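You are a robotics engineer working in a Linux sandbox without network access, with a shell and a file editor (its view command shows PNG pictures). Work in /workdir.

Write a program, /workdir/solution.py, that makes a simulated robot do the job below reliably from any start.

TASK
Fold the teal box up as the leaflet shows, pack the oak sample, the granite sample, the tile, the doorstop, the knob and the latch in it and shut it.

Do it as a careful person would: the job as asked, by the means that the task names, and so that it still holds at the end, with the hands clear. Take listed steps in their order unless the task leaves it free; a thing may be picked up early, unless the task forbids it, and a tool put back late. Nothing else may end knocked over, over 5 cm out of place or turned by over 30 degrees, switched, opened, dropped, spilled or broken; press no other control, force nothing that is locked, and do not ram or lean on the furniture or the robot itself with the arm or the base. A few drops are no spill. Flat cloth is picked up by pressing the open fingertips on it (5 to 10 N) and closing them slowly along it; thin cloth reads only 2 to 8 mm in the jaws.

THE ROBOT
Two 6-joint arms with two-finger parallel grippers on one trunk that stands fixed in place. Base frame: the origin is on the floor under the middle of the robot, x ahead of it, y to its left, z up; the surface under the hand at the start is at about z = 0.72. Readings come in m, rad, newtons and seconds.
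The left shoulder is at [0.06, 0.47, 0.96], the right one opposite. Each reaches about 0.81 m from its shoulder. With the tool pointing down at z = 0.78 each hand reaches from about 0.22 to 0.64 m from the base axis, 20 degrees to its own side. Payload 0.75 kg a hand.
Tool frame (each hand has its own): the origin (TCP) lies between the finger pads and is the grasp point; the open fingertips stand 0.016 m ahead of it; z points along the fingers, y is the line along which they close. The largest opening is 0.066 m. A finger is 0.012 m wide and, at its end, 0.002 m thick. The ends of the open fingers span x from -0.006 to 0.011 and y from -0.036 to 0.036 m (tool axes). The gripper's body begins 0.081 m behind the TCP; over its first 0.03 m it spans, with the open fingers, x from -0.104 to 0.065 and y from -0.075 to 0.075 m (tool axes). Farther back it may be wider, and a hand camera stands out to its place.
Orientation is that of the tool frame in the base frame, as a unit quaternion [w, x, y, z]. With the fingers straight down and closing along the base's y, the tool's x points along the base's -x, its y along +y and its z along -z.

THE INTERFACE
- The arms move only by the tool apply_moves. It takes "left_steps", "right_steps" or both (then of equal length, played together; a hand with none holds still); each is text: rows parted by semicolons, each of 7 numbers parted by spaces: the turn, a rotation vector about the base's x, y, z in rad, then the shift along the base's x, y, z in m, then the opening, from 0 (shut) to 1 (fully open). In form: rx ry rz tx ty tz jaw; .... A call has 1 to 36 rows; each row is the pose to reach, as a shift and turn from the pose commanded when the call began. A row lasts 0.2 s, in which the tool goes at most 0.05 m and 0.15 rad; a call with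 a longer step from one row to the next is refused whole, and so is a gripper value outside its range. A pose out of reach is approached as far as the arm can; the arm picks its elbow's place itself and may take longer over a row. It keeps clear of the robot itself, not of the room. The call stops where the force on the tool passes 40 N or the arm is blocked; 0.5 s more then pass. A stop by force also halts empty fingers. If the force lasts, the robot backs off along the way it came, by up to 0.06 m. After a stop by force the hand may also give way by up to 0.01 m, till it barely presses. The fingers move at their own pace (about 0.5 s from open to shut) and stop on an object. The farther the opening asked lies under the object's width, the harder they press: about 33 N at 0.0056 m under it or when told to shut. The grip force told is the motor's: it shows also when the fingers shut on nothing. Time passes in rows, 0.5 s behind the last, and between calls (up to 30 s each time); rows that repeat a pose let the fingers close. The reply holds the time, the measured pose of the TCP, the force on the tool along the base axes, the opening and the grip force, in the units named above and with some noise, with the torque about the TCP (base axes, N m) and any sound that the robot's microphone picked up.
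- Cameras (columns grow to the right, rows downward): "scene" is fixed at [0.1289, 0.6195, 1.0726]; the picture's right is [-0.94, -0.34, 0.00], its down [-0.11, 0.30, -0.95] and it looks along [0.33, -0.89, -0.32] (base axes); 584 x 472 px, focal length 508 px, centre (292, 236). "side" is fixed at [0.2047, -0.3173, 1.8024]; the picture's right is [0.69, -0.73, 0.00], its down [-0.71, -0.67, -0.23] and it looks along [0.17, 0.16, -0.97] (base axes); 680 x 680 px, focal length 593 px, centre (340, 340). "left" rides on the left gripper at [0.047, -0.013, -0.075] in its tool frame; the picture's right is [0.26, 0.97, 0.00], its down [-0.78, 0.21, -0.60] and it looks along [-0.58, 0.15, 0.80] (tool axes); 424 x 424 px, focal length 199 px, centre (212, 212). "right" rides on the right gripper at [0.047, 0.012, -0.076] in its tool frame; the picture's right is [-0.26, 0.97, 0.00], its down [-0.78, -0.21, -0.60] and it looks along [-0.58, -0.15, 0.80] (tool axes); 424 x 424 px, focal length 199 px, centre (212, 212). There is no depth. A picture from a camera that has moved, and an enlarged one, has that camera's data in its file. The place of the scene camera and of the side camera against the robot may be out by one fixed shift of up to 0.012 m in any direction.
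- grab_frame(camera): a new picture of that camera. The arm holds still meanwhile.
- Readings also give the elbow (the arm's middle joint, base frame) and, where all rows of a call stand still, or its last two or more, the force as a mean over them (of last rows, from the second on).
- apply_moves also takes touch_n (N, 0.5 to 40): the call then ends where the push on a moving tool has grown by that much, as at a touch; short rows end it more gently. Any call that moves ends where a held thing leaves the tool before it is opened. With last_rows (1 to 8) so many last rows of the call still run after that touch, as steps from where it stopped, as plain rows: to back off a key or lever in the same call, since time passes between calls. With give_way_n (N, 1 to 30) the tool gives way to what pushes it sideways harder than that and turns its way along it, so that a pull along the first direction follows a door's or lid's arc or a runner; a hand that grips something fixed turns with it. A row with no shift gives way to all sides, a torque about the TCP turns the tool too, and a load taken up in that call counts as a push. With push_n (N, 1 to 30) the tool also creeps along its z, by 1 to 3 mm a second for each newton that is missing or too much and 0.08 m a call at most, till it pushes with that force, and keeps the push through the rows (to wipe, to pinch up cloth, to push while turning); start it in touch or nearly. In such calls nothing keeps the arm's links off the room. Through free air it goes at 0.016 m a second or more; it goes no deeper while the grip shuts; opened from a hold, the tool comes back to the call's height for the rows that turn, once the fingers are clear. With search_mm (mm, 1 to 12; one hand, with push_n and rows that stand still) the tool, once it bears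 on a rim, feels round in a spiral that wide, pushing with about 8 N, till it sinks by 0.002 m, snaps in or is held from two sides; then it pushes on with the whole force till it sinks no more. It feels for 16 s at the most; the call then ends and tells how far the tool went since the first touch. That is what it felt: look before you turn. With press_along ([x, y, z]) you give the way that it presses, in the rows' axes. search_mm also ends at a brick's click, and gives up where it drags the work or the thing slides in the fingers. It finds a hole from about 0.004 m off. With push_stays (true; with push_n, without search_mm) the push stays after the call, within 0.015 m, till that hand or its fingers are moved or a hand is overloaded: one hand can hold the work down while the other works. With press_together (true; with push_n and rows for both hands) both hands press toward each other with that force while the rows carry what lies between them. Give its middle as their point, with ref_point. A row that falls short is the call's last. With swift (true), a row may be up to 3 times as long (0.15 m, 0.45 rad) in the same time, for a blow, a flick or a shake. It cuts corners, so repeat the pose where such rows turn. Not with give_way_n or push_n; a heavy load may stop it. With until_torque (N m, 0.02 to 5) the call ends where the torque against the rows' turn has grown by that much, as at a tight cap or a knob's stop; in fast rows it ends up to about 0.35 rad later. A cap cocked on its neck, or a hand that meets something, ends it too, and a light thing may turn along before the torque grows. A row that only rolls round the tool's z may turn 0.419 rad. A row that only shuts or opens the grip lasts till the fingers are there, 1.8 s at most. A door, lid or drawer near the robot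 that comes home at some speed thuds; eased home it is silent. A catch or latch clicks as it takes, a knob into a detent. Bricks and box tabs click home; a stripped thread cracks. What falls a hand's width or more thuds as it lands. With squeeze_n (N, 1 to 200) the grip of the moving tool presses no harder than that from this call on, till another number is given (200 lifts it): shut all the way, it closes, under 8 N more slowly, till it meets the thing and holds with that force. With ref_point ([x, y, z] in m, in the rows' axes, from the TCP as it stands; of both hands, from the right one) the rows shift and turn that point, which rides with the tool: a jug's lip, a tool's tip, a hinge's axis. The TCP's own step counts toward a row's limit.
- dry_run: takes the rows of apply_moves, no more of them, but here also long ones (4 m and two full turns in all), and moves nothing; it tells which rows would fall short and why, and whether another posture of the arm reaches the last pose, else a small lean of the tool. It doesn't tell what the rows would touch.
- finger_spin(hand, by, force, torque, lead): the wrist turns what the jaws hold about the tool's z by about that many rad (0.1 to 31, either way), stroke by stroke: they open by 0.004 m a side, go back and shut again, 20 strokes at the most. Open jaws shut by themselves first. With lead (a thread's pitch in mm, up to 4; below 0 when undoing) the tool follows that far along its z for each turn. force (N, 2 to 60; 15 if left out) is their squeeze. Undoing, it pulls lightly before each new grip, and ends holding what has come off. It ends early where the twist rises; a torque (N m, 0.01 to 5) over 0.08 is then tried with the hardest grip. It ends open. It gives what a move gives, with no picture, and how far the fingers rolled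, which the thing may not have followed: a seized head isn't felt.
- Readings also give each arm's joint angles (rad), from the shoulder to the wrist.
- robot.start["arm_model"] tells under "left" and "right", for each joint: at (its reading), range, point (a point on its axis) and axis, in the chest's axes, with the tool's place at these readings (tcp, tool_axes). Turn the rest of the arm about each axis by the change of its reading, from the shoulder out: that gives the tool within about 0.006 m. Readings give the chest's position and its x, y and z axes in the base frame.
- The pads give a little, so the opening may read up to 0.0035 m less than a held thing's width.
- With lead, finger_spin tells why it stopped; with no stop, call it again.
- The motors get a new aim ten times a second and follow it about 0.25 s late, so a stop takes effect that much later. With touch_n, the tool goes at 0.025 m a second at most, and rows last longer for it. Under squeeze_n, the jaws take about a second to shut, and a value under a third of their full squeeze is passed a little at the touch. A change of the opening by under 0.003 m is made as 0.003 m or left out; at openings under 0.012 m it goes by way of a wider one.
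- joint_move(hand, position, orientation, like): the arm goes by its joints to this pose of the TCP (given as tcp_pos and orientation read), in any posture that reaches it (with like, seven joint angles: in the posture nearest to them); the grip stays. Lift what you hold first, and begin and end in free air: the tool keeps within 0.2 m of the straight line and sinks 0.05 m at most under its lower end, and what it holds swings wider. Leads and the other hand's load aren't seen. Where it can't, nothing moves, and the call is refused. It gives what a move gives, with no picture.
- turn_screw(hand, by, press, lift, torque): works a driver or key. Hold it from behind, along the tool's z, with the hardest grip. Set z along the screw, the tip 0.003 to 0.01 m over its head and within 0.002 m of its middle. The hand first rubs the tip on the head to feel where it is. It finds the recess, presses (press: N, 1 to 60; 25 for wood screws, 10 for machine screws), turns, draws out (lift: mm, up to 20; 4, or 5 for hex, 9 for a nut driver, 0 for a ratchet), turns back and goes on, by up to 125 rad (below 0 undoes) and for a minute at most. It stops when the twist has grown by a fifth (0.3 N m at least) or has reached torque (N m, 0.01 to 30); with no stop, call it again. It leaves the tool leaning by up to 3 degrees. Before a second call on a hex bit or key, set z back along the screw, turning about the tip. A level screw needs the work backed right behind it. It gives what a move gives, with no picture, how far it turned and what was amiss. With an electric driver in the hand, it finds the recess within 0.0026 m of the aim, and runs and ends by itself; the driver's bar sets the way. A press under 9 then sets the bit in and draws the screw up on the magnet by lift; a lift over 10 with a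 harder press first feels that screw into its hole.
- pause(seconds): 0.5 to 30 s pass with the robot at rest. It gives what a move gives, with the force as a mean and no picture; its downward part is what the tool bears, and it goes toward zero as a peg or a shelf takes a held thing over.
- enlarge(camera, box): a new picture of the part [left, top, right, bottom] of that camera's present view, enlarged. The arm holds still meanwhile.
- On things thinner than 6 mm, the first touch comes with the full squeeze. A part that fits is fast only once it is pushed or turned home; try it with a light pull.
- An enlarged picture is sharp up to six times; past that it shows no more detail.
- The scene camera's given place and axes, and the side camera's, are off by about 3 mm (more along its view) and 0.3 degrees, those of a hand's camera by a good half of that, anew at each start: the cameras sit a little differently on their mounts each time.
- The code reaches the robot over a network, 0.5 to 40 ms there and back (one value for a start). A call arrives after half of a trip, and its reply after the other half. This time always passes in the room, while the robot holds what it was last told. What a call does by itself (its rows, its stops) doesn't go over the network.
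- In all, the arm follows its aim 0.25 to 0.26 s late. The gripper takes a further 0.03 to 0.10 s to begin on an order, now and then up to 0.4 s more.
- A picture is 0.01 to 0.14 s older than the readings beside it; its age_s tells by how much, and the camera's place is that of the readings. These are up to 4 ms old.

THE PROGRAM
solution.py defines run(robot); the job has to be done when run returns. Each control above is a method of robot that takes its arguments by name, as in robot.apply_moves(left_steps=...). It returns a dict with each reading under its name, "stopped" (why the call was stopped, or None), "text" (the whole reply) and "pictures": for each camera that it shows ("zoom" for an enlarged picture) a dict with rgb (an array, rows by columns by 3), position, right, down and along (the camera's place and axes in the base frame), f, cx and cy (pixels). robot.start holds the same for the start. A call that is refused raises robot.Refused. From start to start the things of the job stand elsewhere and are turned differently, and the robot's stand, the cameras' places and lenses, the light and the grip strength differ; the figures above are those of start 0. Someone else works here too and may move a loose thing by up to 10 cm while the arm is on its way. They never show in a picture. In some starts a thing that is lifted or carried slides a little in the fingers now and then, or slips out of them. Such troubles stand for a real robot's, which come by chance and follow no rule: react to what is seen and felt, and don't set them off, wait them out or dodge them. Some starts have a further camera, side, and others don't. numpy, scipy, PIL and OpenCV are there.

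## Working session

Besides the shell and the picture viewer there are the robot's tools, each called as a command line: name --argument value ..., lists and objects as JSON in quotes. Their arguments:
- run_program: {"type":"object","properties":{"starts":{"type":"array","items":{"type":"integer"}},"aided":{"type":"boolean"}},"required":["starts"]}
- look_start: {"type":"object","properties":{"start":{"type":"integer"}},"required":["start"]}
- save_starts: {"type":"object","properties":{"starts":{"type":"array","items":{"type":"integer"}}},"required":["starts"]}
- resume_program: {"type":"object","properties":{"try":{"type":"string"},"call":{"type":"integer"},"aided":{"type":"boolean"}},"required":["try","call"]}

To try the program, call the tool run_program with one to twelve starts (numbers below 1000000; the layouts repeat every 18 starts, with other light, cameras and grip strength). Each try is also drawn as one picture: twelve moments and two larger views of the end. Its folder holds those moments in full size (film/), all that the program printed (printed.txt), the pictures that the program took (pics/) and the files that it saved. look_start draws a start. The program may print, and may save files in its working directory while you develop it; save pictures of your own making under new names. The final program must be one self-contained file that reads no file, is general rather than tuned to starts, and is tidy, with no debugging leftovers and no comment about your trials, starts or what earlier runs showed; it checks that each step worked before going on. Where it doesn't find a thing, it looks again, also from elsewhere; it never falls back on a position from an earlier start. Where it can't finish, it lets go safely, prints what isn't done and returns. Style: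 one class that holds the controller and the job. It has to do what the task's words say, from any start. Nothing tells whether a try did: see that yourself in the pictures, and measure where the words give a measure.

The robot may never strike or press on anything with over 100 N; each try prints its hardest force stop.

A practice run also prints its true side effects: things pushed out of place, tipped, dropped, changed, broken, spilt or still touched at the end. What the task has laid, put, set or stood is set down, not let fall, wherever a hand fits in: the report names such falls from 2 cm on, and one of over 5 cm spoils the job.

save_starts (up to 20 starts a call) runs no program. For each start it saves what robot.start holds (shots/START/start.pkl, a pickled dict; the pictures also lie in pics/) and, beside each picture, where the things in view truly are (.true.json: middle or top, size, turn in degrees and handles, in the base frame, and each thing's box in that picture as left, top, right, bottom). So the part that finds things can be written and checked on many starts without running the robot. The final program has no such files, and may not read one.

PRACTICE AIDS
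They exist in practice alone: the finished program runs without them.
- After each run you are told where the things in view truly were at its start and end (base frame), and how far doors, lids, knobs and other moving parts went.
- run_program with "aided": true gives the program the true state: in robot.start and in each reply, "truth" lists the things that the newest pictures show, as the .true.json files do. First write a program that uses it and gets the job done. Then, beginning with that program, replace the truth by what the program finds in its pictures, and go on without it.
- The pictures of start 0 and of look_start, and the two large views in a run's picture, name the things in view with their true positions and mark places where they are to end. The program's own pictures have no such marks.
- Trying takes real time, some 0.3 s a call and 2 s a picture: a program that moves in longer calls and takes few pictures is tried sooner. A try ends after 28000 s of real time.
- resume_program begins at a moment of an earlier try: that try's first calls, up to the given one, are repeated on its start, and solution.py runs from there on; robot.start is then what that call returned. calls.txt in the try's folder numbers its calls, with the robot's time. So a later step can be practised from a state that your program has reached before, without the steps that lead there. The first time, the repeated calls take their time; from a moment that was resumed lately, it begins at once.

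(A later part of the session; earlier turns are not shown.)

```bash
cd /workdir/dev && sed 's/([^)]*)//g' ../runs/065_start10/steps.txt | cut -c1-170; ./fl 065 "577 pack" "664 bend" 130 | head -34; ./fl 065 "664 bend" "742 sw" 130 | sed -n '8,22p'; ./fl 065 "742 sw" "782 " 130 | tail -16
```

```text
pack did not work: the left hand met something on its way
577 pack  latc:l[5 4 0]  things oak [-7 4 1] latc[-1 8 -0] knob[-5 5] door[-4 4] tile[-6 4 1] gran[-5 1 1] | 
597 pack  oak :l[-7 4 2] w59.0 | 
619 pack  w2.0 >[350 -20 8]  latc:l[-7 4 1] w19.2  | 
bend wing did not work: stopped in row 36 : the held thing left the tool; the commanded pose is now the measured one
664 bend_wing w+ w2.0 >[370 -80 8]  w4.0  | back 20 w+ 68 tuck -3
695 bend_wing w+ w2.2  | w+ 89 tuck -8
711 bend_wing w- w3.0  | w- 90
726 bend_tuck  w2.0  | tuck 74
swing lid did not work: stopped in row 3 : the force on the tool passed its limit at 40 N ; the commanded pose is now the measured one
742 swing_lid  w2.0 >[360 -100 16]  things knob[-4 5] tile[-6 4 -0] door[-3 5] oak [-5 4 2] gran[-5 2 1] latc[-5 3 0]  | rim 94 inner 86 back 47 lid 42
782 swing_lid  w2.0 >[360 -100 16]  things knob[-4 4] oak [-5 4 2] tile[-5 5 1] door[-5 5] gran[-4 2 0] latc[-4 4 -1]  | back 88 lid 94 tuck 86
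The box is folded, packed and shut.
END calls 824 t 1615 cpu 50 {'oak ': '-50 40 12', 'gran': '-48 -59 12', 'tile': '48 44 12', 'door': '51 -61 14', 'knob': '55 -13 14', 'latc': '-1 -11 13'} front 89 back 8
== 577 pack 
581 spot latch by[4.5 0.0 -1.9] err[5.5 4.3 0.4]
583 l move w66.0 e[0 -1 0] F[-5 7 2] box[5 -5 0 0] 
586 l move w66.0 e[6 -5 15] F[4 -6 13] box[5 -5 0 0] 
pack did not work: the left hand met something on its way
587 l move w66.0 e[-2 -1 0] F[5 -7 -5] box[5 -5 0 0] 
592 survey at[311 -60 8] by[-1 0 -0] err[-6.5 4.2 0.0] agree[0.96 0.96] be- 92/90 be+ 94/90 tuck -3/0
577 pack  latc:l[5 4 0] (592 err[-7 4 0]  a[0.96 0.96]) things oak [-7 4 1] latc[-1 8 -0] knob[-5 5] door[-4 4] tile[-6 4 1] gran[
== 597 pack 
601 spot oak sample by[0.0 0.0 0.9] err[-6.7 4.4 2.1]
605 l move w66.0 e[-2 1 0] F[7 -9 -2] box[6 -5 0 0] 
608 l move w66.0 e[1 -1 3] F[0 -1 -3] box[6 -5 0 0] 
609 l jaws 0 w59.0 e[1 -1 4] F[-1 0 -1] box[6 -5 0 0] 
610 l move w59.0 e[1 0 1] F[0 -1 -3] box[6 -5 0 0] 
616 l move w59.0 e[2 1 -2] F[0 0 1] box[6 -5 0 0] 
617 l move w59.0 e[0 -2 1] F[-2 7 8] box[5 -5 0 0] 
618 l jaws 68 w65.5 e[0 -3 -1] F[-1 2 4] box[5 -2 -1 0] 
619 l move w66.0 e[-1 -1 3] F[0 0 -2] box[5 1 -1 0]  oak (-47 41)
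597 pack  oak :l[-7 4 2] w59.0 | 
== 619 pack 
624 glance by[-1.0 0.3 -0.2] err[-5.5 -1.5 0.8] be- 92/90 be+ 94/90 tuck -3/0
627 r move w26.0 e[0 -1 1] F[-1 0 -4] box[6 1 -1 0] 
628 r jaws 0 w2.0 e[1 0 3] F[2 3 -1] box[6 1 -1 0] 
629 r move w2.0 e[1 0 3] F[2 1 0] box[6 1 -1 0] 
630 r move w2.0 e[-1 -2 1] F[-2 -2 6] box[46 31 2 0] 
631 r move w2.0 e[0 -1 1] F[-5 -4 7] box[4 -3 1 0] 
632 r jaws 22 w22.0 e[2 0 0] F[2 1 2] box[4 -3 1 0] 
633 r move w22.0 e[0 -2 0] F[2 1 -4] box[4 -3 1 0] 
638 survey at[347 -17 10] by[-3 3 2] err[-6.8 5.4 0.8] agree[0.99 0.99] be- 92/90 be+ 94/90 tuck -3/0
643 spot latch by[-5.7 -3.4 1.0] err[-6.9 4.4 1.0]
647 l move w66.0 e[-1 -1 -2] F[-5 7 2] box[6 -6 -1 0] 
650 l move w66.0 e[-1 1 -1] F[-5 6 3] box[6 -6 -1 0] 
651 l jaws 0 w19.2 e[1 1 -1] F[-2 2 3] box[6 -6 -1 0] 
652 l move w19.2 e[1 1 0] F[6 -8 -4] box[6 -6 -1 0] 
675 r jaws 22 w22.0 e[3 0 1] F[0 1 2] box[2 0 3 0] 
676 r move w22.0 e[3 2 3] F[0 1 -2] box[2 0 3 0] 
681 survey at[366 -76 11] by[-4 4 3] err[-5.8 4.2 0.1] agree[0.98 0.98] be+ 94/90 tuck -3/0
684 glance by[-0.3 0.3 0.0] err[-6.1 4.6 0.1] be+ 94/90 tuck -3/0
687 r move w33.5 e[-1 0 -2] F[4 -2 -4] box[5 -6 0 0] 
688 r jaws 0 w4.0 e[-1 0 -1] F[2 -1 0] box[6 -6 0 0] back 14 lid 0 w+ -2
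STOP stopped in row 36 (right hand): the held thing left the tool; the commanded pose is now the measured one
689 r move w0.0 e[0 0 0] F[1 0 2] box[-1 -9 -2 0] back 20 lid -2 w+ 68 tuck -3
bend wing did not work: stopped in row 36 (right hand): the held thing left the tool; the commanded pose is now the measured one
690 r move w0.0 e[7 -3 8] F[1 1 -4] box[-1 -9 -2 0] 
695 survey at[361 -80 10] by[-5 -5 -2] err[-6.1 3.9 0.6] agree[0.98 0.98] be+ 94/90 lid 1/-2
664 bend_wing w+ w2.0 >[370 -80 8] (681 err[-6 4 0]  a[0.98 0.98]) w4.0 (695 err[-6 4 1]  a[0.98 0.98]) | back 20 w+ 68 tuck -3
== 695 bend_wing w+
698 glance by[1.1 0.6 -0.1] err[-5.0 4.4 0.4] be+ 94/90
701 r move w33.5 e[0 -1 -0] F[6 -2 -3] box[4 -5 0 0] 
753 r jaws 22 w22.0 e[-2 -1 -2] F[0 1 2] box[1 -2 1 0] 
754 r move w22.0 e[-1 2 0] F[2 1 -4] box[1 -2 1 0] 
758 survey at[355 -98 17] by[-5 2 1] err[-6.7 4.3 0.4] agree[0.95 0.95] be+ 93/90
767 glance by[0.0 -0.1 -0.0] err[-6.7 4.2 0.3] be+ 93/90
769 r move w0.0 e[1 -2 1] F[-3 -4 1] box[5 -6 0 0] lid 65
770 r move w45.2 e[-1 -2 -1] F[-5 -3 1] box[5 -6 0 0] 
771 r move w45.2 e[-1 0 -1] F[-7 -7 0] box[5 -6 0 0] lid 67
772 r move w46.5 e[12 4 34] F[-9 -11 32] box[17 9 -2 0] rim 90 inner 90 lid 78 tuck 93 oak (-50 37) gran(-47 -61)
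773 r move w46.0 e[13 3 33] F[-10 -11 37] box[17 9 -2 0] rim 92 inner 87
STOP stopped in row 3 (right hand): the force on the tool passed its limit at 40 N (the readings are from after the stop); the 
774 r move w45.7 e[0 0 0] F[-1 -1 6] box[18 9 -2 0] 
swing lid did not work: stopped in row 3 (right hand): the force on the tool passed its limit at 40 N (the readings are from after
775 r move w45.2 e[3 3 13] F[2 3 -2] box[18 9 -2 0] lid 65 tuck 75
782 survey at[365 -78 16] by[10 20 -2] err[-4.6 6.0 0.6] agree[0.41 0.92 0.16 0.95] fe- 82/90 rim 81/94 inner 98/86 back 39/47 
742 swing_lid  w2.0 >[360 -100 16] (758 err[-7 4 0]  a[0.95 0.95]) things knob[-4 5] tile[-6 4 -0] door[-3 5] oak [-5 4 2] gran[-5
== 782 swing_lid 
```

```bash
cd /workdir/dev && wc -l *.py && cat s.py
```

```text
   388 c.py
    43 cal.py
    37 cal2.py
    15 cal3.py
   110 dv.py
    63 fake.py
   297 g.py
   152 i.py
   274 j.py
   179 l.py
    19 lay.py
    12 mont.py
    19 o.py
   164 p.py
     4 r.py
   162 s.py
    14 show.py
     6 st.py
     2 sub.py
    18 t1.py
    20 t2.py
    20 t3.py
    15 t4.py
    20 t5.py
     9 t6.py
    14 t7.py
    26 t8.py
    21 t9.py
   192 v.py
   129 w.py
    22 ws.py
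    22 x_probe.py
    13 x_slip.py
  2501 total

    # ------------------------------------------------------------ shutting
    def bend_flap(self, path, back):
        """Bend a flap of the lid far over, hold it there, and let it come back along a second path."""
        self.make_room([('right', path())])
        frames = self.take_hold(path, 34)
        self.grip('right', 1.5, 9)
        self.move('right', frames[2:], twist=7)
        self.wait(25)
        self.move('right', back, twist=7)
        self.jaws('right', 26)
        self.move('right', back[-1] @ shift(z=-45))

    @staticmethod
    def wing_grip(wing, back, angle, lid=-2.0):
        """The hand comes along a wing's hinge from the lid's end; toward the end it turns, to keep off the lid."""
        hinge = crease(wing, {'back': back, 'lid': lid})
        way = -np.sign(PANELS[wing].hinge[1, 1])
        return facing(hinge, angle, 33, way * 57) @ turn('y', -way * (87 - angle / 11))

    def wing_path(self, wing):
        rest = self.bends[wing]
        first = self.wing_grip(wing, self.bends['back'], rest, self.bends['lid'])
        first[:3, :3] = self.wing_grip(wing, 28, rest)[:3, :3]
        return [first @ shift(z=-50), first] + [self.wing_grip(wing, 35, angle) for angle in sweep(rest, 168)]

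    def bend_wing(self, wing):
        back = [self.wing_grip(wing, 35, angle) for angle in sweep(150, 95)] + [self.wing_grip(wing, 22, 95)]
        self.make_room([('right', path) for path in (*map(self.wing_path, WINGS), self.tuck_path())])
        self.bend_flap(lambda: self.wing_path(wing), back)

    def tuck_path(self):
        rest = max(self.bends['tuck'], 15)
        first, hinge = facing(crease('tuck', self.bends), rest, 20), crease('tuck', {'back': 24})
        return [first @ shift(z=-50), first] + [facing(hinge, angle, 20) for angle in sweep(rest, 126)]

    def bend_tuck(self):
        self.bend_flap(self.tuck_path, [facing(crease('tuck', {'back': 24}), angle, 20) for angle in sweep(120, 75)])

    @staticmethod
    def on_lid(back, lid, out, angle, off, width=0.0):
        """The hand points from `angle`, with a fingertip `off` the lid's outer face and `out` from its hinge."""
        tip = crease('lid', {'back': back}) @ turn('y', -lid) @ shift(out, 0, -CARD / 2 - off)
        return facing(shift(0, tip[1, 3], tip[2, 3]) @ turn('z', -90), angle, 0, off=-width / 2)

    def fork_path(self, lid):
        return [self.on_lid(90, max(lid + more, least), out, max(lid + more, least) + lean, off, FORK)
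                for more, least, out, lean, off in FORKING]

    def tuck_in(self, path):
        """One finger draws the tuck flap in behind the front wall, while the other presses the lid shut."""
        self.move('right', path[:1], step=10, twist=4)
        self.move('right', path[1:], step=10, twist=4)
        self.move('right', path[-1], push=6)
        self.move('right', shift(y=5) @ path[-1], step=2)
        self.wait(15)
        self.move('right', shift(z=80) @ path[-1], push=0)

    def swing_lid(self):
        """Push the back wall up and the lid over, so that its wings slide down inside the side walls, and shut it."""
        swing, fork = [self.on_lid(*key, 2) for key in SWINGING], self.fork_path(66)[1:]
        self.make_room([('right', swing + fork)])
        self.look_for_things()
        if self.things:
            raise Slip('the lid would not clear the ' + ' and the '.join(self.things))
        self.approach('right', swing + fork, 0)
        self.glance('right')
        self.move('right', swing[1:], step=15, twist=5)
        self.arms['right'].jaw = FORK
        self.move('right', self.on_lid(90, 66, 182, 66, 1, FORK), step=10)
        self.tuck_in(fork)

    def press_lid(self):
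        """Shut a lid that stands ajar."""
        self.approach('right', self.fork_path(min(self.bends['lid'], 70)), FORK)
        self.glance('right')
        self.tuck_in(self.fork_path(min(self.bends['lid'], 70))[1:])

    # ------------------------------------------------------------ the job
    def next_step(self):
        """What is to be done next, with what, and the bends that it should leave; none once the box is shut."""
        bends = self.bends
        if bends['back'] > 70 and bends['lid'] > 40:
            shut = bends['back'] + bends['lid'] > 177 and bends['tuck'] > 40
            return None if shut else (self.press_lid, (), SHUT)
        flat = [ear for ear in EARS if bends[PANELS[ear].parent] < 70]
        if flat:
            ear = max(flat, key=lambda name: bends[name] + bends[PANELS[name].parent])
            side = PANELS[ear].parent
            if bends[side] > RAISED:
                return self.stand_side, (side,), {side: 82, ear: bends[ear]}
            if bends[ear] > TIPPED:
                return self.raise_side, (ear,), {side: 24, ear: bends[ear]}
            ear = self.handiest_ear(flat)
            return self.tip_ear, (ear,), {ear: 23}
        if bends['front'] < 75:
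            return self.front_step()
        if not self.locked:
            return self.lock_front, (), LOCKED
        if bends['back'] + 0.8 * bends['lid'] < 7:
            return self.start_back, (), {'back': 15, 'lid': -2}
        if self.things:
            return self.pack, (), None
        for wing in WINGS:
            if bends[wing] < 79 and bends['tuck'] < 40:
                return self.bend_wing, (wing,), {wing: 85, 'back': 21, 'lid': -3, 'tuck': min(bends['tuck'], 74) - 5}
        if bends['tuck'] < 55:
            return self.bend_tuck, (), {'tuck': 74, 'back': 21, 'lid': -3}
        return self.swing_lid, (), SHUT

    def front_step(self):
        bends = self.bends
        if bends['rim'] + bends['inner'] > 35 and bends['front'] > 20:
            return self.roll_in, (), LOCKED
        if bends['front'] > 33:
            return self.curl_rim, (), {'front': 43, 'rim': 52}
        if bends['front'] > RAISED:
            return self.raise_front, (), {'front': 47, 'rim': 0, 'front ear+': 88, 'front ear-': 88}
        for mark in '-+':
            ears = tuple(ear for ear in EARS if ear[-1] == mark and bends[ear] < 75)
            if ears:
                return self.turn_ears, ears, {'side' + mark: 82, **dict.fromkeys(ears, 89)}
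        return self.start_front, (), {'front': 25, 'front ear-': 88, 'side-': 82}

    def perform(self, action, arguments, bends):
        """Do one step and look at what came of it."""
        try:
            action(*arguments)
            if bends or not self.things:
                self.survey(bends)
            return
        except (Slip, self.robot.Refused) as trouble:
            print('%s did not work: %s' % (action.__name__.replace('_', ' '), trouble))
        for _ in range(3):
            with contextlib.suppress(Slip, self.robot.Refused):
                self.let_go()
                self.survey(bends)
                if self.handling or action == self.pack:
                    self.look_for_things()
                    self.handling = False
                return
        raise Stuck('the hands do not get to where they can see the box')

    def work(self):
        try:
            self.get_ready()
            while step := self.next_step():
                task = step[0].__name__.replace('_', ' '), step[1], len(self.packed)
                self.attempt = self.tries[task]
                self.tries[task] += 1
                if self.attempt >= MOST_TRIES:
                    raise Stuck('%s keeps failing' % task[0])
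                self.perform(*step)
            print('The box is folded, packed and shut.')
        except (Stuck, Slip, self.robot.Refused) as trouble:
            left = [name for name in KINDS if name not in self.packed]
            print('Not done (%s): the box is %s; not packed: %s.' % (
                trouble, 'not shut' if self.locked else 'neither folded up nor shut', ', '.join(left) or 'nothing'))
            self.let_go()
        for hand in HANDS:
            with contextlib.suppress(Slip, self.robot.Refused):
                self.park(hand)
```

```bash
cd /workdir/dev && cat fl mk && ls -d /workdir/*/ | tail -5; ls /workdir/tries 2>/dev/null | tail -5
```

```text
#!/bin/bash
# fl [run] from to : lines of full.txt between two step call numbers (or step names)
R=$(ls -d /workdir/runs/$1* | tail -1); sed -n "/== .*$2/,/== .*$3/p" $R/full.txt | cut -c1-${4:-170} | sed 's/^ *//'
#!/bin/bash
# mk final | mk dev [stop-steps] [run-number call]
cd /workdir/dev; CORE="g.py v.py w.py i.py c.py l.py j.py p.py s.py"
if [ "$1" = final ]; then cat $CORE r.py > ../solution.py
else cat $CORE dv.py > ../solution.py; echo "STOP='$2'" >> ../solution.py
  if [ -n "$3" ]; then echo "STATE='$(cat $(ls -d ../runs/$3* | head -1)/state_$4.txt)'" >> ../solution.py; else echo "STATE=None" >> ../solution.py; fi
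fi
python3 -m py_compile ../solution.py
/workdir/pics/
/workdir/runs/
/workdir/shots/
/workdir/start0/
/workdir/v/
```

```bash
cd /workdir/dev && cat ../runs/065*/steps.txt | cut -c1-220 | tail -30; ./fl 065 "742 sw" "782 " 200 | tail -40
```

```text
pack did not work: the left hand met something on its way
577 pack  latc:l[5 4 0] (592 err[-7 4 0]  a[0.96 0.96]) things oak [-7 4 1] latc[-1 8 -0] knob[-5 5] door[-4 4] tile[-6 4 1] gran[-5 1 1] | 
597 pack  oak :l[-7 4 2] w59.0 | 
619 pack  w2.0 >[350 -20 8] (638 err[-7 5 1]  a[0.99 0.99]) latc:l[-7 4 1] w19.2 (664 err[-7 5 1]  a[0.98 0.98]) | 
bend wing did not work: stopped in row 36 (right hand): the held thing left the tool; the commanded pose is now the measured one
664 bend_wing w+ w2.0 >[370 -80 8] (681 err[-6 4 0]  a[0.98 0.98]) w4.0 (695 err[-6 4 1]  a[0.98 0.98]) | back 20 w+ 68 tuck -3
695 bend_wing w+ w2.2 (711 err[-5 3 0]  a[0.98 0.98]) | w+ 89 tuck -8
711 bend_wing w- w3.0 (726 err[-5 5 1]  a[0.99 0.99]) | w- 90
726 bend_tuck  w2.0 (742 err[-6 5 1]  a[0.99 0.98]) | tuck 74
swing lid did not work: stopped in row 3 (right hand): the force on the tool passed its limit at 40 N (the readings are from after the stop); the commanded pose is now the measured one
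742 swing_lid  w2.0 >[360 -100 16] (758 err[-7 4 0]  a[0.95 0.95]) things knob[-4 5] tile[-6 4 -0] door[-3 5] oak [-5 4 2] gran[-5 2 1] latc[-5 3 0] (782 err[-5 6 1] fe- 82/90 rim 81/94 inner 98/86 back 39/47 fe+ 82/90 l
782 swing_lid  w2.0 >[360 -100 16] (799 err[-6 6 -0] fe- 82/90 rim 81/94 inner 98/86 back 39/47 fe+ 82/90 a[0.94 0.94]) things knob[-4 4] oak [-5 4 2] tile[-5 5 1] door[-5 5] gran[-4 2 0] latc[-4 4 -1] (822 err[-3 6 0] f
The box is folded, packed and shut.
END calls 824 t 1615 cpu 50 {'oak ': '-50 40 12', 'gran': '-48 -59 12', 'tile': '48 44 12', 'door': '51 -61 14', 'knob': '55 -13 14', 'latc': '-1 -11 13'} front 89 back 88 lid 94 tuck 86 w+ 88 w- 89
== 742 swing_lid 
745 glance by[-0.9 0.8 -0.0] err[-7.1 6.1 0.5] be+ 93/90
748 r move w26.0 e[0 0 -0] F[4 5 -3] box[6 -7 0 0] 
749 r jaws 0 w2.0 e[-1 0 1] F[3 4 -1] box[4 -7 0 0] 
750 r move w2.0 e[0 0 1] F[3 4 -1] box[4 -7 0 0] 
751 r move w2.0 e[-4 2 -1] F[3 6 1] box[-7 -22 8 0] 
752 r move w2.0 e[-3 3 1] F[-1 1 6] box[1 -2 1 0] 
753 r jaws 22 w22.0 e[-2 -1 -2] F[0 1 2] box[1 -2 1 0] 
754 r move w22.0 e[-1 2 0] F[2 1 -4] box[1 -2 1 0] 
758 survey at[355 -98 17] by[-5 2 1] err[-6.7 4.3 0.4] agree[0.95 0.95] be+ 93/90
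767 glance by[0.0 -0.1 -0.0] err[-6.7 4.2 0.3] be+ 93/90
769 r move w0.0 e[1 -2 1] F[-3 -4 1] box[5 -6 0 0] lid 65
770 r move w45.2 e[-1 -2 -1] F[-5 -3 1] box[5 -6 0 0] 
771 r move w45.2 e[-1 0 -1] F[-7 -7 0] box[5 -6 0 0] lid 67
772 r move w46.5 e[12 4 34] F[-9 -11 32] box[17 9 -2 0] rim 90 inner 90 lid 78 tuck 93 oak (-50 37) gran(-47 -61)
773 r move w46.0 e[13 3 33] F[-10 -11 37] box[17 9 -2 0] rim 92 inner 87
STOP stopped in row 3 (right hand): the force on the tool passed its limit at 40 N (the readings are from after the stop); the commanded pose is now the measured one
774 r move w45.7 e[0 0 0] F[-1 -1 6] box[18 9 -2 0] 
swing lid did not work: stopped in row 3 (right hand): the force on the tool passed its limit at 40 N (the readings are from after the stop); the commanded pose is now the measured one
775 r move w45.2 e[3 3 13] F[2 3 -2] box[18 9 -2 0] lid 65 tuck 75
782 survey at[365 -78 16] by[10 20 -2] err[-4.6 6.0 0.6] agree[0.41 0.92 0.16 0.95] fe- 82/90 rim 81/94 inner 98/86 back 39/47 s+ 93/89 w- 85/89 fe+ 82/90 lid 49/42 w+ 84/89 tuck 78/75
742 swing_lid  w2.0 >[360 -100 16] (758 err[-7 4 0]  a[0.95 0.95]) things knob[-4 5] tile[-6 4 -0] door[-3 5] oak [-5 4 2] gran[-5 2 1] latc[-5 3 0] (782 err[-5 6 1] fe- 82/90 rim 81/94 inner 98/86 ba
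== 782 swing_lid 
```

```bash
cd /workdir/dev && cat g.py
```

```text
import collections
import contextlib
import itertools
from types import SimpleNamespace

import cv2
import numpy as np
from scipy.spatial import cKDTree
from scipy.spatial.transform import Rotation

# Lengths are in mm and angles in degrees; joint angles alone are in radians.
HANDS = ('left', 'right')
TABLE = 720.0
OPEN = 65.9
BASE = np.eye(4)
MOST_TRIES = 8


def vec(*values):
    return np.array(values, float)


def shift(x=0.0, y=0.0, z=0.0):
    frame = np.eye(4)
    frame[:3, 3] = x, y, z
    return frame


def spin(rotvec):
    frame = np.eye(4)
    frame[:3, :3] = Rotation.from_rotvec(rotvec).as_matrix()
    return frame


def turn(axis, degrees):
    """Turn about 'x', 'y' or 'z'; an array of angles gives an array of frames."""
    angle = np.radians(degrees)
    i, j = {'x': (1, 2), 'y': (2, 0), 'z': (0, 1)}[axis]
    frame = np.zeros(np.shape(angle) + (4, 4)) + np.eye(4)
    frame[..., i, i] = frame[..., j, j] = np.cos(angle)
    frame[..., j, i] = np.sin(angle)
    frame[..., i, j] = -np.sin(angle)
    return frame


def inverse(frame):
    return np.linalg.inv(frame)


def apply(frame, points):
    return points @ np.swapaxes(frame[..., :3, :3], -1, -2) + (frame[..., None, :3, 3] if np.ndim(points) > 1 else frame[..., :3, 3])


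def turn_between(a, b):
    return Rotation.from_matrix(b[:3, :3] @ a[:3, :3].T).as_rotvec()


def gap(a, b):
    """Distance and angle between two frames."""
    return np.linalg.norm(b[:3, 3] - a[:3, 3]), np.degrees(np.linalg.norm(turn_between(a, b)))


def blend(a, b, share):
    frame = spin(share * turn_between(a, b)) @ a
    frame[:3, 3] = a[:3, 3] + share * (b[:3, 3] - a[:3, 3])
    return frame


def sweep(first, last, step=10.0):
    return np.linspace(first, last, int(np.ceil(abs(last - first) / step)) + 1)


def grid_of(*ranges):
    return np.array(list(itertools.product(*ranges)), float)


def on_table(pose):
    """Frame of a place (x, y, yaw) on the table, or of an array of them."""
    pose = np.asarray(pose, float)
    frame = turn('z', pose[..., 2])
    frame[..., :2, 3] = pose[..., :2]
    frame[..., 2, 3] = TABLE
    return frame


# ---------------------------------------------------------------- the arms
# A hand's frame has the tool's axes and lies midway between the fingertips.
SHOULDER = {'left': vec(60, 470, 960), 'right': vec(60, -470, 960)}
JOINT_SIGN = {'left': vec(-1, 1, 1, -1, 1, -1), 'right': np.ones(6)}
JOINT_AXES = 'zyyzyz'
LINKS = ((0, 0, 0), (59.5, 0, 300), (0, 0, 300), (0, 0, 0), (0, 0, 0), (0, 0, 199.8))
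JOINT_LOW = vec(-3.05, -1.81, 0.35, -3.05, -1.83, -3.05)
JOINT_HIGH = vec(3.05, 1.22, 3.10, 3.05, 2.19, 3.05)
JOINT_STIFFNESS = vec(150, 300, 230, 25, 170, 15) * 1000  # N mm per rad
TIPS = shift(2, 0, 15)
DOWN = turn('y', 180)
ROLLS = (np.eye(4), turn('z', 180))
HAND_HULL = np.array(
    [(x, y, -65) for x in (-28, 28) for y in (-45, 45)]
    + [(x, y, z) for x in (-66, 63) for y in (-75, 75) for z in (-96, -126)]
    + [(-110, y, z) for y in (-30, 30) for z in (-100, -160)]
    + [(x, y, z) for x in (-35, 35) for y in (-35, 35) for z in (-155, -185, -215)], float)
OPEN_HULL = np.r_[HAND_HULL, [(0, side * (38 + 0.36 * back), -back) for side in (-1, 1) for back in (25, 45, 65, 85)]]
PLATE_FRONT, PLATE_TOP = 180.0, 833.0
NEAREST_LEAFLET = 540.0  # the hands keep short of this till the leaflet has been seen


def hand_gap(frames, width, points):
    """For each hand frame, how far the nearest of these points stays from the hand."""
    x, y, z = np.moveaxis(apply(inverse(frames), points), -1, 0)
    y, back = np.abs(y), -z
    finger = np.maximum.reduce([np.abs(x) - 7 - 0.31 * back, y - width / 2 - 2 - 0.36 * back,
                                width / 2 + 0.07 * back - y, z, back - 96])
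    rail = np.maximum.reduce([np.abs(x) - 65, y - 75, 96 - back, back - 128])
    wrist = np.maximum.reduce([np.abs(x + 25) - 85, y - 35, 96 - back, back - 240])
    return np.minimum(finger, np.minimum(rail, wrist)).min(-1)


def chain(hand, q):
    """Frames of the six joints and, last, of the hand."""
    frame, frames = shift(*SHOULDER[hand]), []
    for axis, angle, link in zip(JOINT_AXES, np.moveaxis(np.degrees(q), -1, 0), LINKS):
        frame = frame @ turn(axis, angle)
        frames.append(frame)
        frame = frame @ shift(*link)
    return np.array(frames + [frame @ TIPS])


def forward(hand, q):
    return chain(hand, q)[-1]


def backward(hand, frames):
    """Joint angles for hand frames, in both postures of the wrist (first axis)."""
    wrist = (frames @ inverse(shift(*LINKS[5]) @ TIPS))[..., :3, 3] - SHOULDER[hand]
    out, up = np.hypot(wrist[..., 0], wrist[..., 1]), wrist[..., 2]
    upper, lower, crook = np.hypot(59.5, 300), 300.0, np.arctan2(59.5, 300)
    bend = np.arccos(np.clip((out ** 2 + up ** 2 - upper ** 2 - lower ** 2) / (2 * upper * lower), -1, 1))
    q1 = np.arctan2(wrist[..., 1], wrist[..., 0])
    q2 = np.arctan2(out, up) - np.arctan2(lower * np.sin(bend), upper + lower * np.cos(bend)) - crook
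    q3 = bend + crook
    m = turn('y', -np.degrees(q2 + q3)) @ turn('z', -np.degrees(q1)) @ frames
    q4, q6 = np.arctan2(m[..., 1, 2], m[..., 0, 2]), np.arctan2(m[..., 2, 1], -m[..., 2, 0])
    q5 = np.arccos(np.clip(m[..., 2, 2], -1, 1))
    return np.stack([np.stack([q1, q2, q3, q4, q5, q6], -1),
                     np.stack([q1, q2, q3, q4 - np.copysign(np.pi, q4), -q5, q6 - np.copysign(np.pi, q6)], -1)])


def follow(hand, frame, like):
    """Joint angles for a frame near the posture `like`, with the wrist bent the same way."""
    return like + (backward(hand, frame)[int(like[4] < 0)] - like + np.pi) % (2 * np.pi) - np.pi


def joint_rates(hand, q):
    """For each joint, how the fingertips shift and the hand turns with it."""
    frames = chain(hand, q)
    axes = np.array([frame[:3, 'xyz'.index(axis)] for frame, axis in zip(frames, JOINT_AXES)])
    return np.c_[np.cross(axes, frames[6, :3, 3] - frames[:6, :3, 3]), axes]


def lowest(hand, q):
    frame = forward(hand, q)
    return min(frame[2, 3], apply(frame, HAND_HULL)[:, 2].min()) - TABLE


def lift(hand, q, height):
    """Postures by which a hand goes about straight up, till no part of it is lower than this over the table."""
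    path = [q]
    while len(path) < 14 and lowest(hand, q) < height:
        rates = joint_rates(hand, q) * vec(1, 1, 1, 150, 150, 150)
        q = q + np.linalg.solve(rates @ rates.T + 500 * np.eye(6), rates[:, 2] * 22)
        path.append(q := np.clip(q, JOINT_LOW + 0.04, JOINT_HIGH - 0.04))


# ---------------------------------------------------------------- the box
# Its frame lies on the table under the middle of the floor; y points to the front wall.
CARD = 3.0


def make_panels():
    """Each panel's parent, its hinge (x outward, z up) and its outline, all in the flat blank."""
    def whole(half):
        return half + [(-x, y) for x, y in half[::-1]]

    def hinge(x, y, heading):
        return shift(x, y, CARD / 2) @ turn('z', heading)

    panels = {
        'floor': (None, np.eye(4), whole([(96.5, -101.5), (96.5, 101.5)])),
        'front': ('floor', hinge(0, 101.5, 90), whole([(96.5, 101.5), (98, 107), (98, 150.5)])),
        'rim': ('front', hinge(0, 150.5, 90), whole([(93.8, 150.5), (93.8, 157.3)])),
        'inner': ('rim', hinge(0, 157.3, 90),
                  whole([(93.8, 157.3), (91, 203.5), (71, 203.5), (69, 206.3), (38, 206.3), (36, 203.5)])),
        'back': ('floor', hinge(0, -101.5, -90), whole([(96.3, -151), (96.3, -101.5)])),
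        'lid': ('back', hinge(0, -151, -90), whole([(92.5, -344), (92.5, -151)])),
        'tuck': ('lid', hinge(0, -343, -90), whole([(75.5, -385), (86, -343)]))}
    for mark, k in (('+', 1), ('-', -1)):
        def half(outline):
            return [(k * x, y) for x, y in outline[::k]]
        panels['side' + mark] = ('floor', hinge(k * 96.5, 0, 90 - 90 * k),
                                 half([(96.5, -99), (145.5, -99), (145.5, 99), (96.5, 99)]))
        panels['front ear' + mark] = ('side' + mark, hinge(k * 122, 98.2, 90),
                                      half([(100, 98.2), (143.7, 98.2), (143.7, 136.5), (134.5, 157), (100, 157)]))
        panels['back ear' + mark] = ('side' + mark, hinge(k * 122, -98.2, -90),
                                     half([(100, -155), (134.3, -155), (143.5, -135.5), (143.5, -98.2), (100, -98.2)]))
        panels['wing' + mark] = ('lid', hinge(k * 91, -255, 90 - 90 * k),
                                 half([(91, -337.5), (133, -321.5), (133, -202), (122, -181), (114, -170.5),
                                       (107, -164), (100, -160), (91, -157.5)]))
    return {name: SimpleNamespace(parent=parent, hinge=frame, unhinge=inverse(frame), outline=np.array(outline, float))
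            for name, (parent, frame, outline) in panels.items()}


PANELS = make_panels()
EARS = ('front ear-', 'back ear-', 'front ear+', 'back ear+')
SIDES, WINGS = ('side-', 'side+'), ('wing+', 'wing-')
TIPPED = 15.0  # an ear that stands this far off the table can be held by its edges
RAISED = 14.0  # a wall that stands this far off the table can be held by its faces
HANDLE = 33.0  # how far from its hinge a side wall is held to slide the box
LOCKED = {'front': 89.5, 'rim': 81, 'inner': 98, 'side+': 89, 'side-': 89}
SHUT = {'back': 90, 'lid': 92, 'tuck': 87, 'wing+': 88, 'wing-': 88}
# Rolling the front wall in: the outer fingertip's y and z, the hand's lean, its opening and its push.
ROLLING = ((190, 35, 55, 50, 0), (125, 33, 55, 50, 0), (105.5, 39.3, 55, 50, (0, -3, 0)), (105.5, 39.3, 35, 47, (0, -2, -2)),
           (105.5, 39.3, 15, 47, 4), (105, 28, 10, 44, 5), (105, 20, 4, 39, 5), (104, 15, -4, 29, 3), (103.5, 15, -3, 20, 0),
           (103, 17, 2, 10, 0))
# Swinging the lid over: the bends of the back wall and the lid, where the fingertip pushes, and from which angle.
SWINGING = ((8, 0, 215, 50), (8, 0, 165, 50), (25, 0, 165, 50), (50, 0, 165, 55), (70, 0, 165, 60), (90, 0, 165, 65),
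            (90, 20, 165, 65), (90, 35, 165, 65), (90, 50, 165, 65), (90, 60, 165, 65), (90, 66, 165, 66))
# Tucking in: the lid's bend (beyond its rest, and at least), the fingertip's place on it, the lean, and the gap.
FORK = 45.0
FORKING = ((0, 0, 182, 35, 40), (1, 0, 182, 35, 1), (3, 0, 149, 35, 1), (0, 75, 149, 35, 1), (0, 81, 149, 35, 1),
           (0, 82, 152, 20, 1), (0, 86, 160, 0, 1), (0, 90, 165, -5, 1))


def folded(bends):
    """For each panel, the frame that takes its flat outline to where these bends put it."""
    frames = {}
    for name, panel in PANELS.items():
        own = panel.hinge @ turn('y', -bends.get(name, 0.0)) @ panel.unhinge
        frames[name] = frames[panel.parent] @ own if panel.parent else own
    return frames


def crease(name, bends):
    """Frame of a panel's hinge, fixed to its parent."""
    return folded(bends)[PANELS[name].parent] @ PANELS[name].hinge


def facing(hinge, angle, out, along=0.0, off=0.0):
    """Hand that points at a hinge from `angle`, its tips `out` from it and `off` to the outer side."""
    return hinge @ turn('y', -angle) @ shift(out, along, -off) @ turn('y', -90) @ turn('z', 90)


def along_outline(outline, step, height):
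    edges = [np.linspace(a, b, int(np.linalg.norm(b - a) / step) + 1, endpoint=False)
             for a, b in zip(outline, np.roll(outline, -1, 0))]
    return np.insert(np.concatenate(edges), 2, height, axis=1)


def rim_points(bends, step=20.0):
    """Points all round every panel, in the box's frame."""
    return np.concatenate([apply(frame, along_outline(PANELS[name].outline, step, CARD / 2))
                           for name, frame in folded(bends).items()])


# ---------------------------------------------------------------- the things to pack
def oblong(length, width, middle=0.0):
    return np.array([(middle + x * length / 2, y * width / 2) for x, y in ((-1, -1), (1, -1), (1, 1), (-1, 1))])


def disc(diameter):
    angles = np.radians(np.arange(0, 360, 20))
    return diameter / 2 * np.c_[np.cos(angles), np.sin(angles)]


def kind(outline, height, width, slots, hold=0.0, ends=(), skews=(14, 26), domed=False, squeeze=25):
    """A thing's grips are its turn in the hand, its width there, and how far askew the jaws may come to it."""
    round_ = len(outline) > 4
    grips = [(0, width, np.arange(0, 360, 20))] if round_ \
        else [(about, width, np.r_[0, skews, np.negative(skews)]) for about in (0, 180)] + [(about, 60, vec(0)) for about in ends]
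    return SimpleNamespace(outline=outline, height=height, slots=slots, hold=hold, round=round_, grips=grips,
                           domed=domed, squeeze=squeeze, radius=np.linalg.norm(outline, axis=1).max())


BLOCK = kind(oblong(60, 42), 18, 42, ((-50, 44), (-50, -56), (50, 44)), ends=(90, 270))
KINDS = {'oak sample': BLOCK, 'granite sample': BLOCK, 'tile': BLOCK,
         'doorstop': kind(disc(44), 22, 44, ((52, -62),), domed=True), 'knob': kind(disc(32), 22, 32, ((52, -14),), squeeze=10),
         'latch': kind(oblong(69, 44), 20, 20, ((0, -6),), hold=-8.0, skews=(14, 26, 38, 48))}
LEANS = vec(0, 10, 20, 30, 40, 50, 54)
DEPTHS = vec(0, 1, 2, 3.5, 4.5, 5.5, -4)  # how far past a thing's middle the hand goes at each lean
HOVER = 70.0


def stowed(name, spots):
    """Whether a thing at these spots of the box lies in the tray, clear of where the lid's flaps come down."""
    x, y, _ = np.moveaxis(apply(on_table(spots), np.insert(KINDS[name].outline, 2, 0, 1)), -1, 0)
    return np.all((np.abs(x) < 85) & (y < 85) & (y > -105), axis=-1)
```

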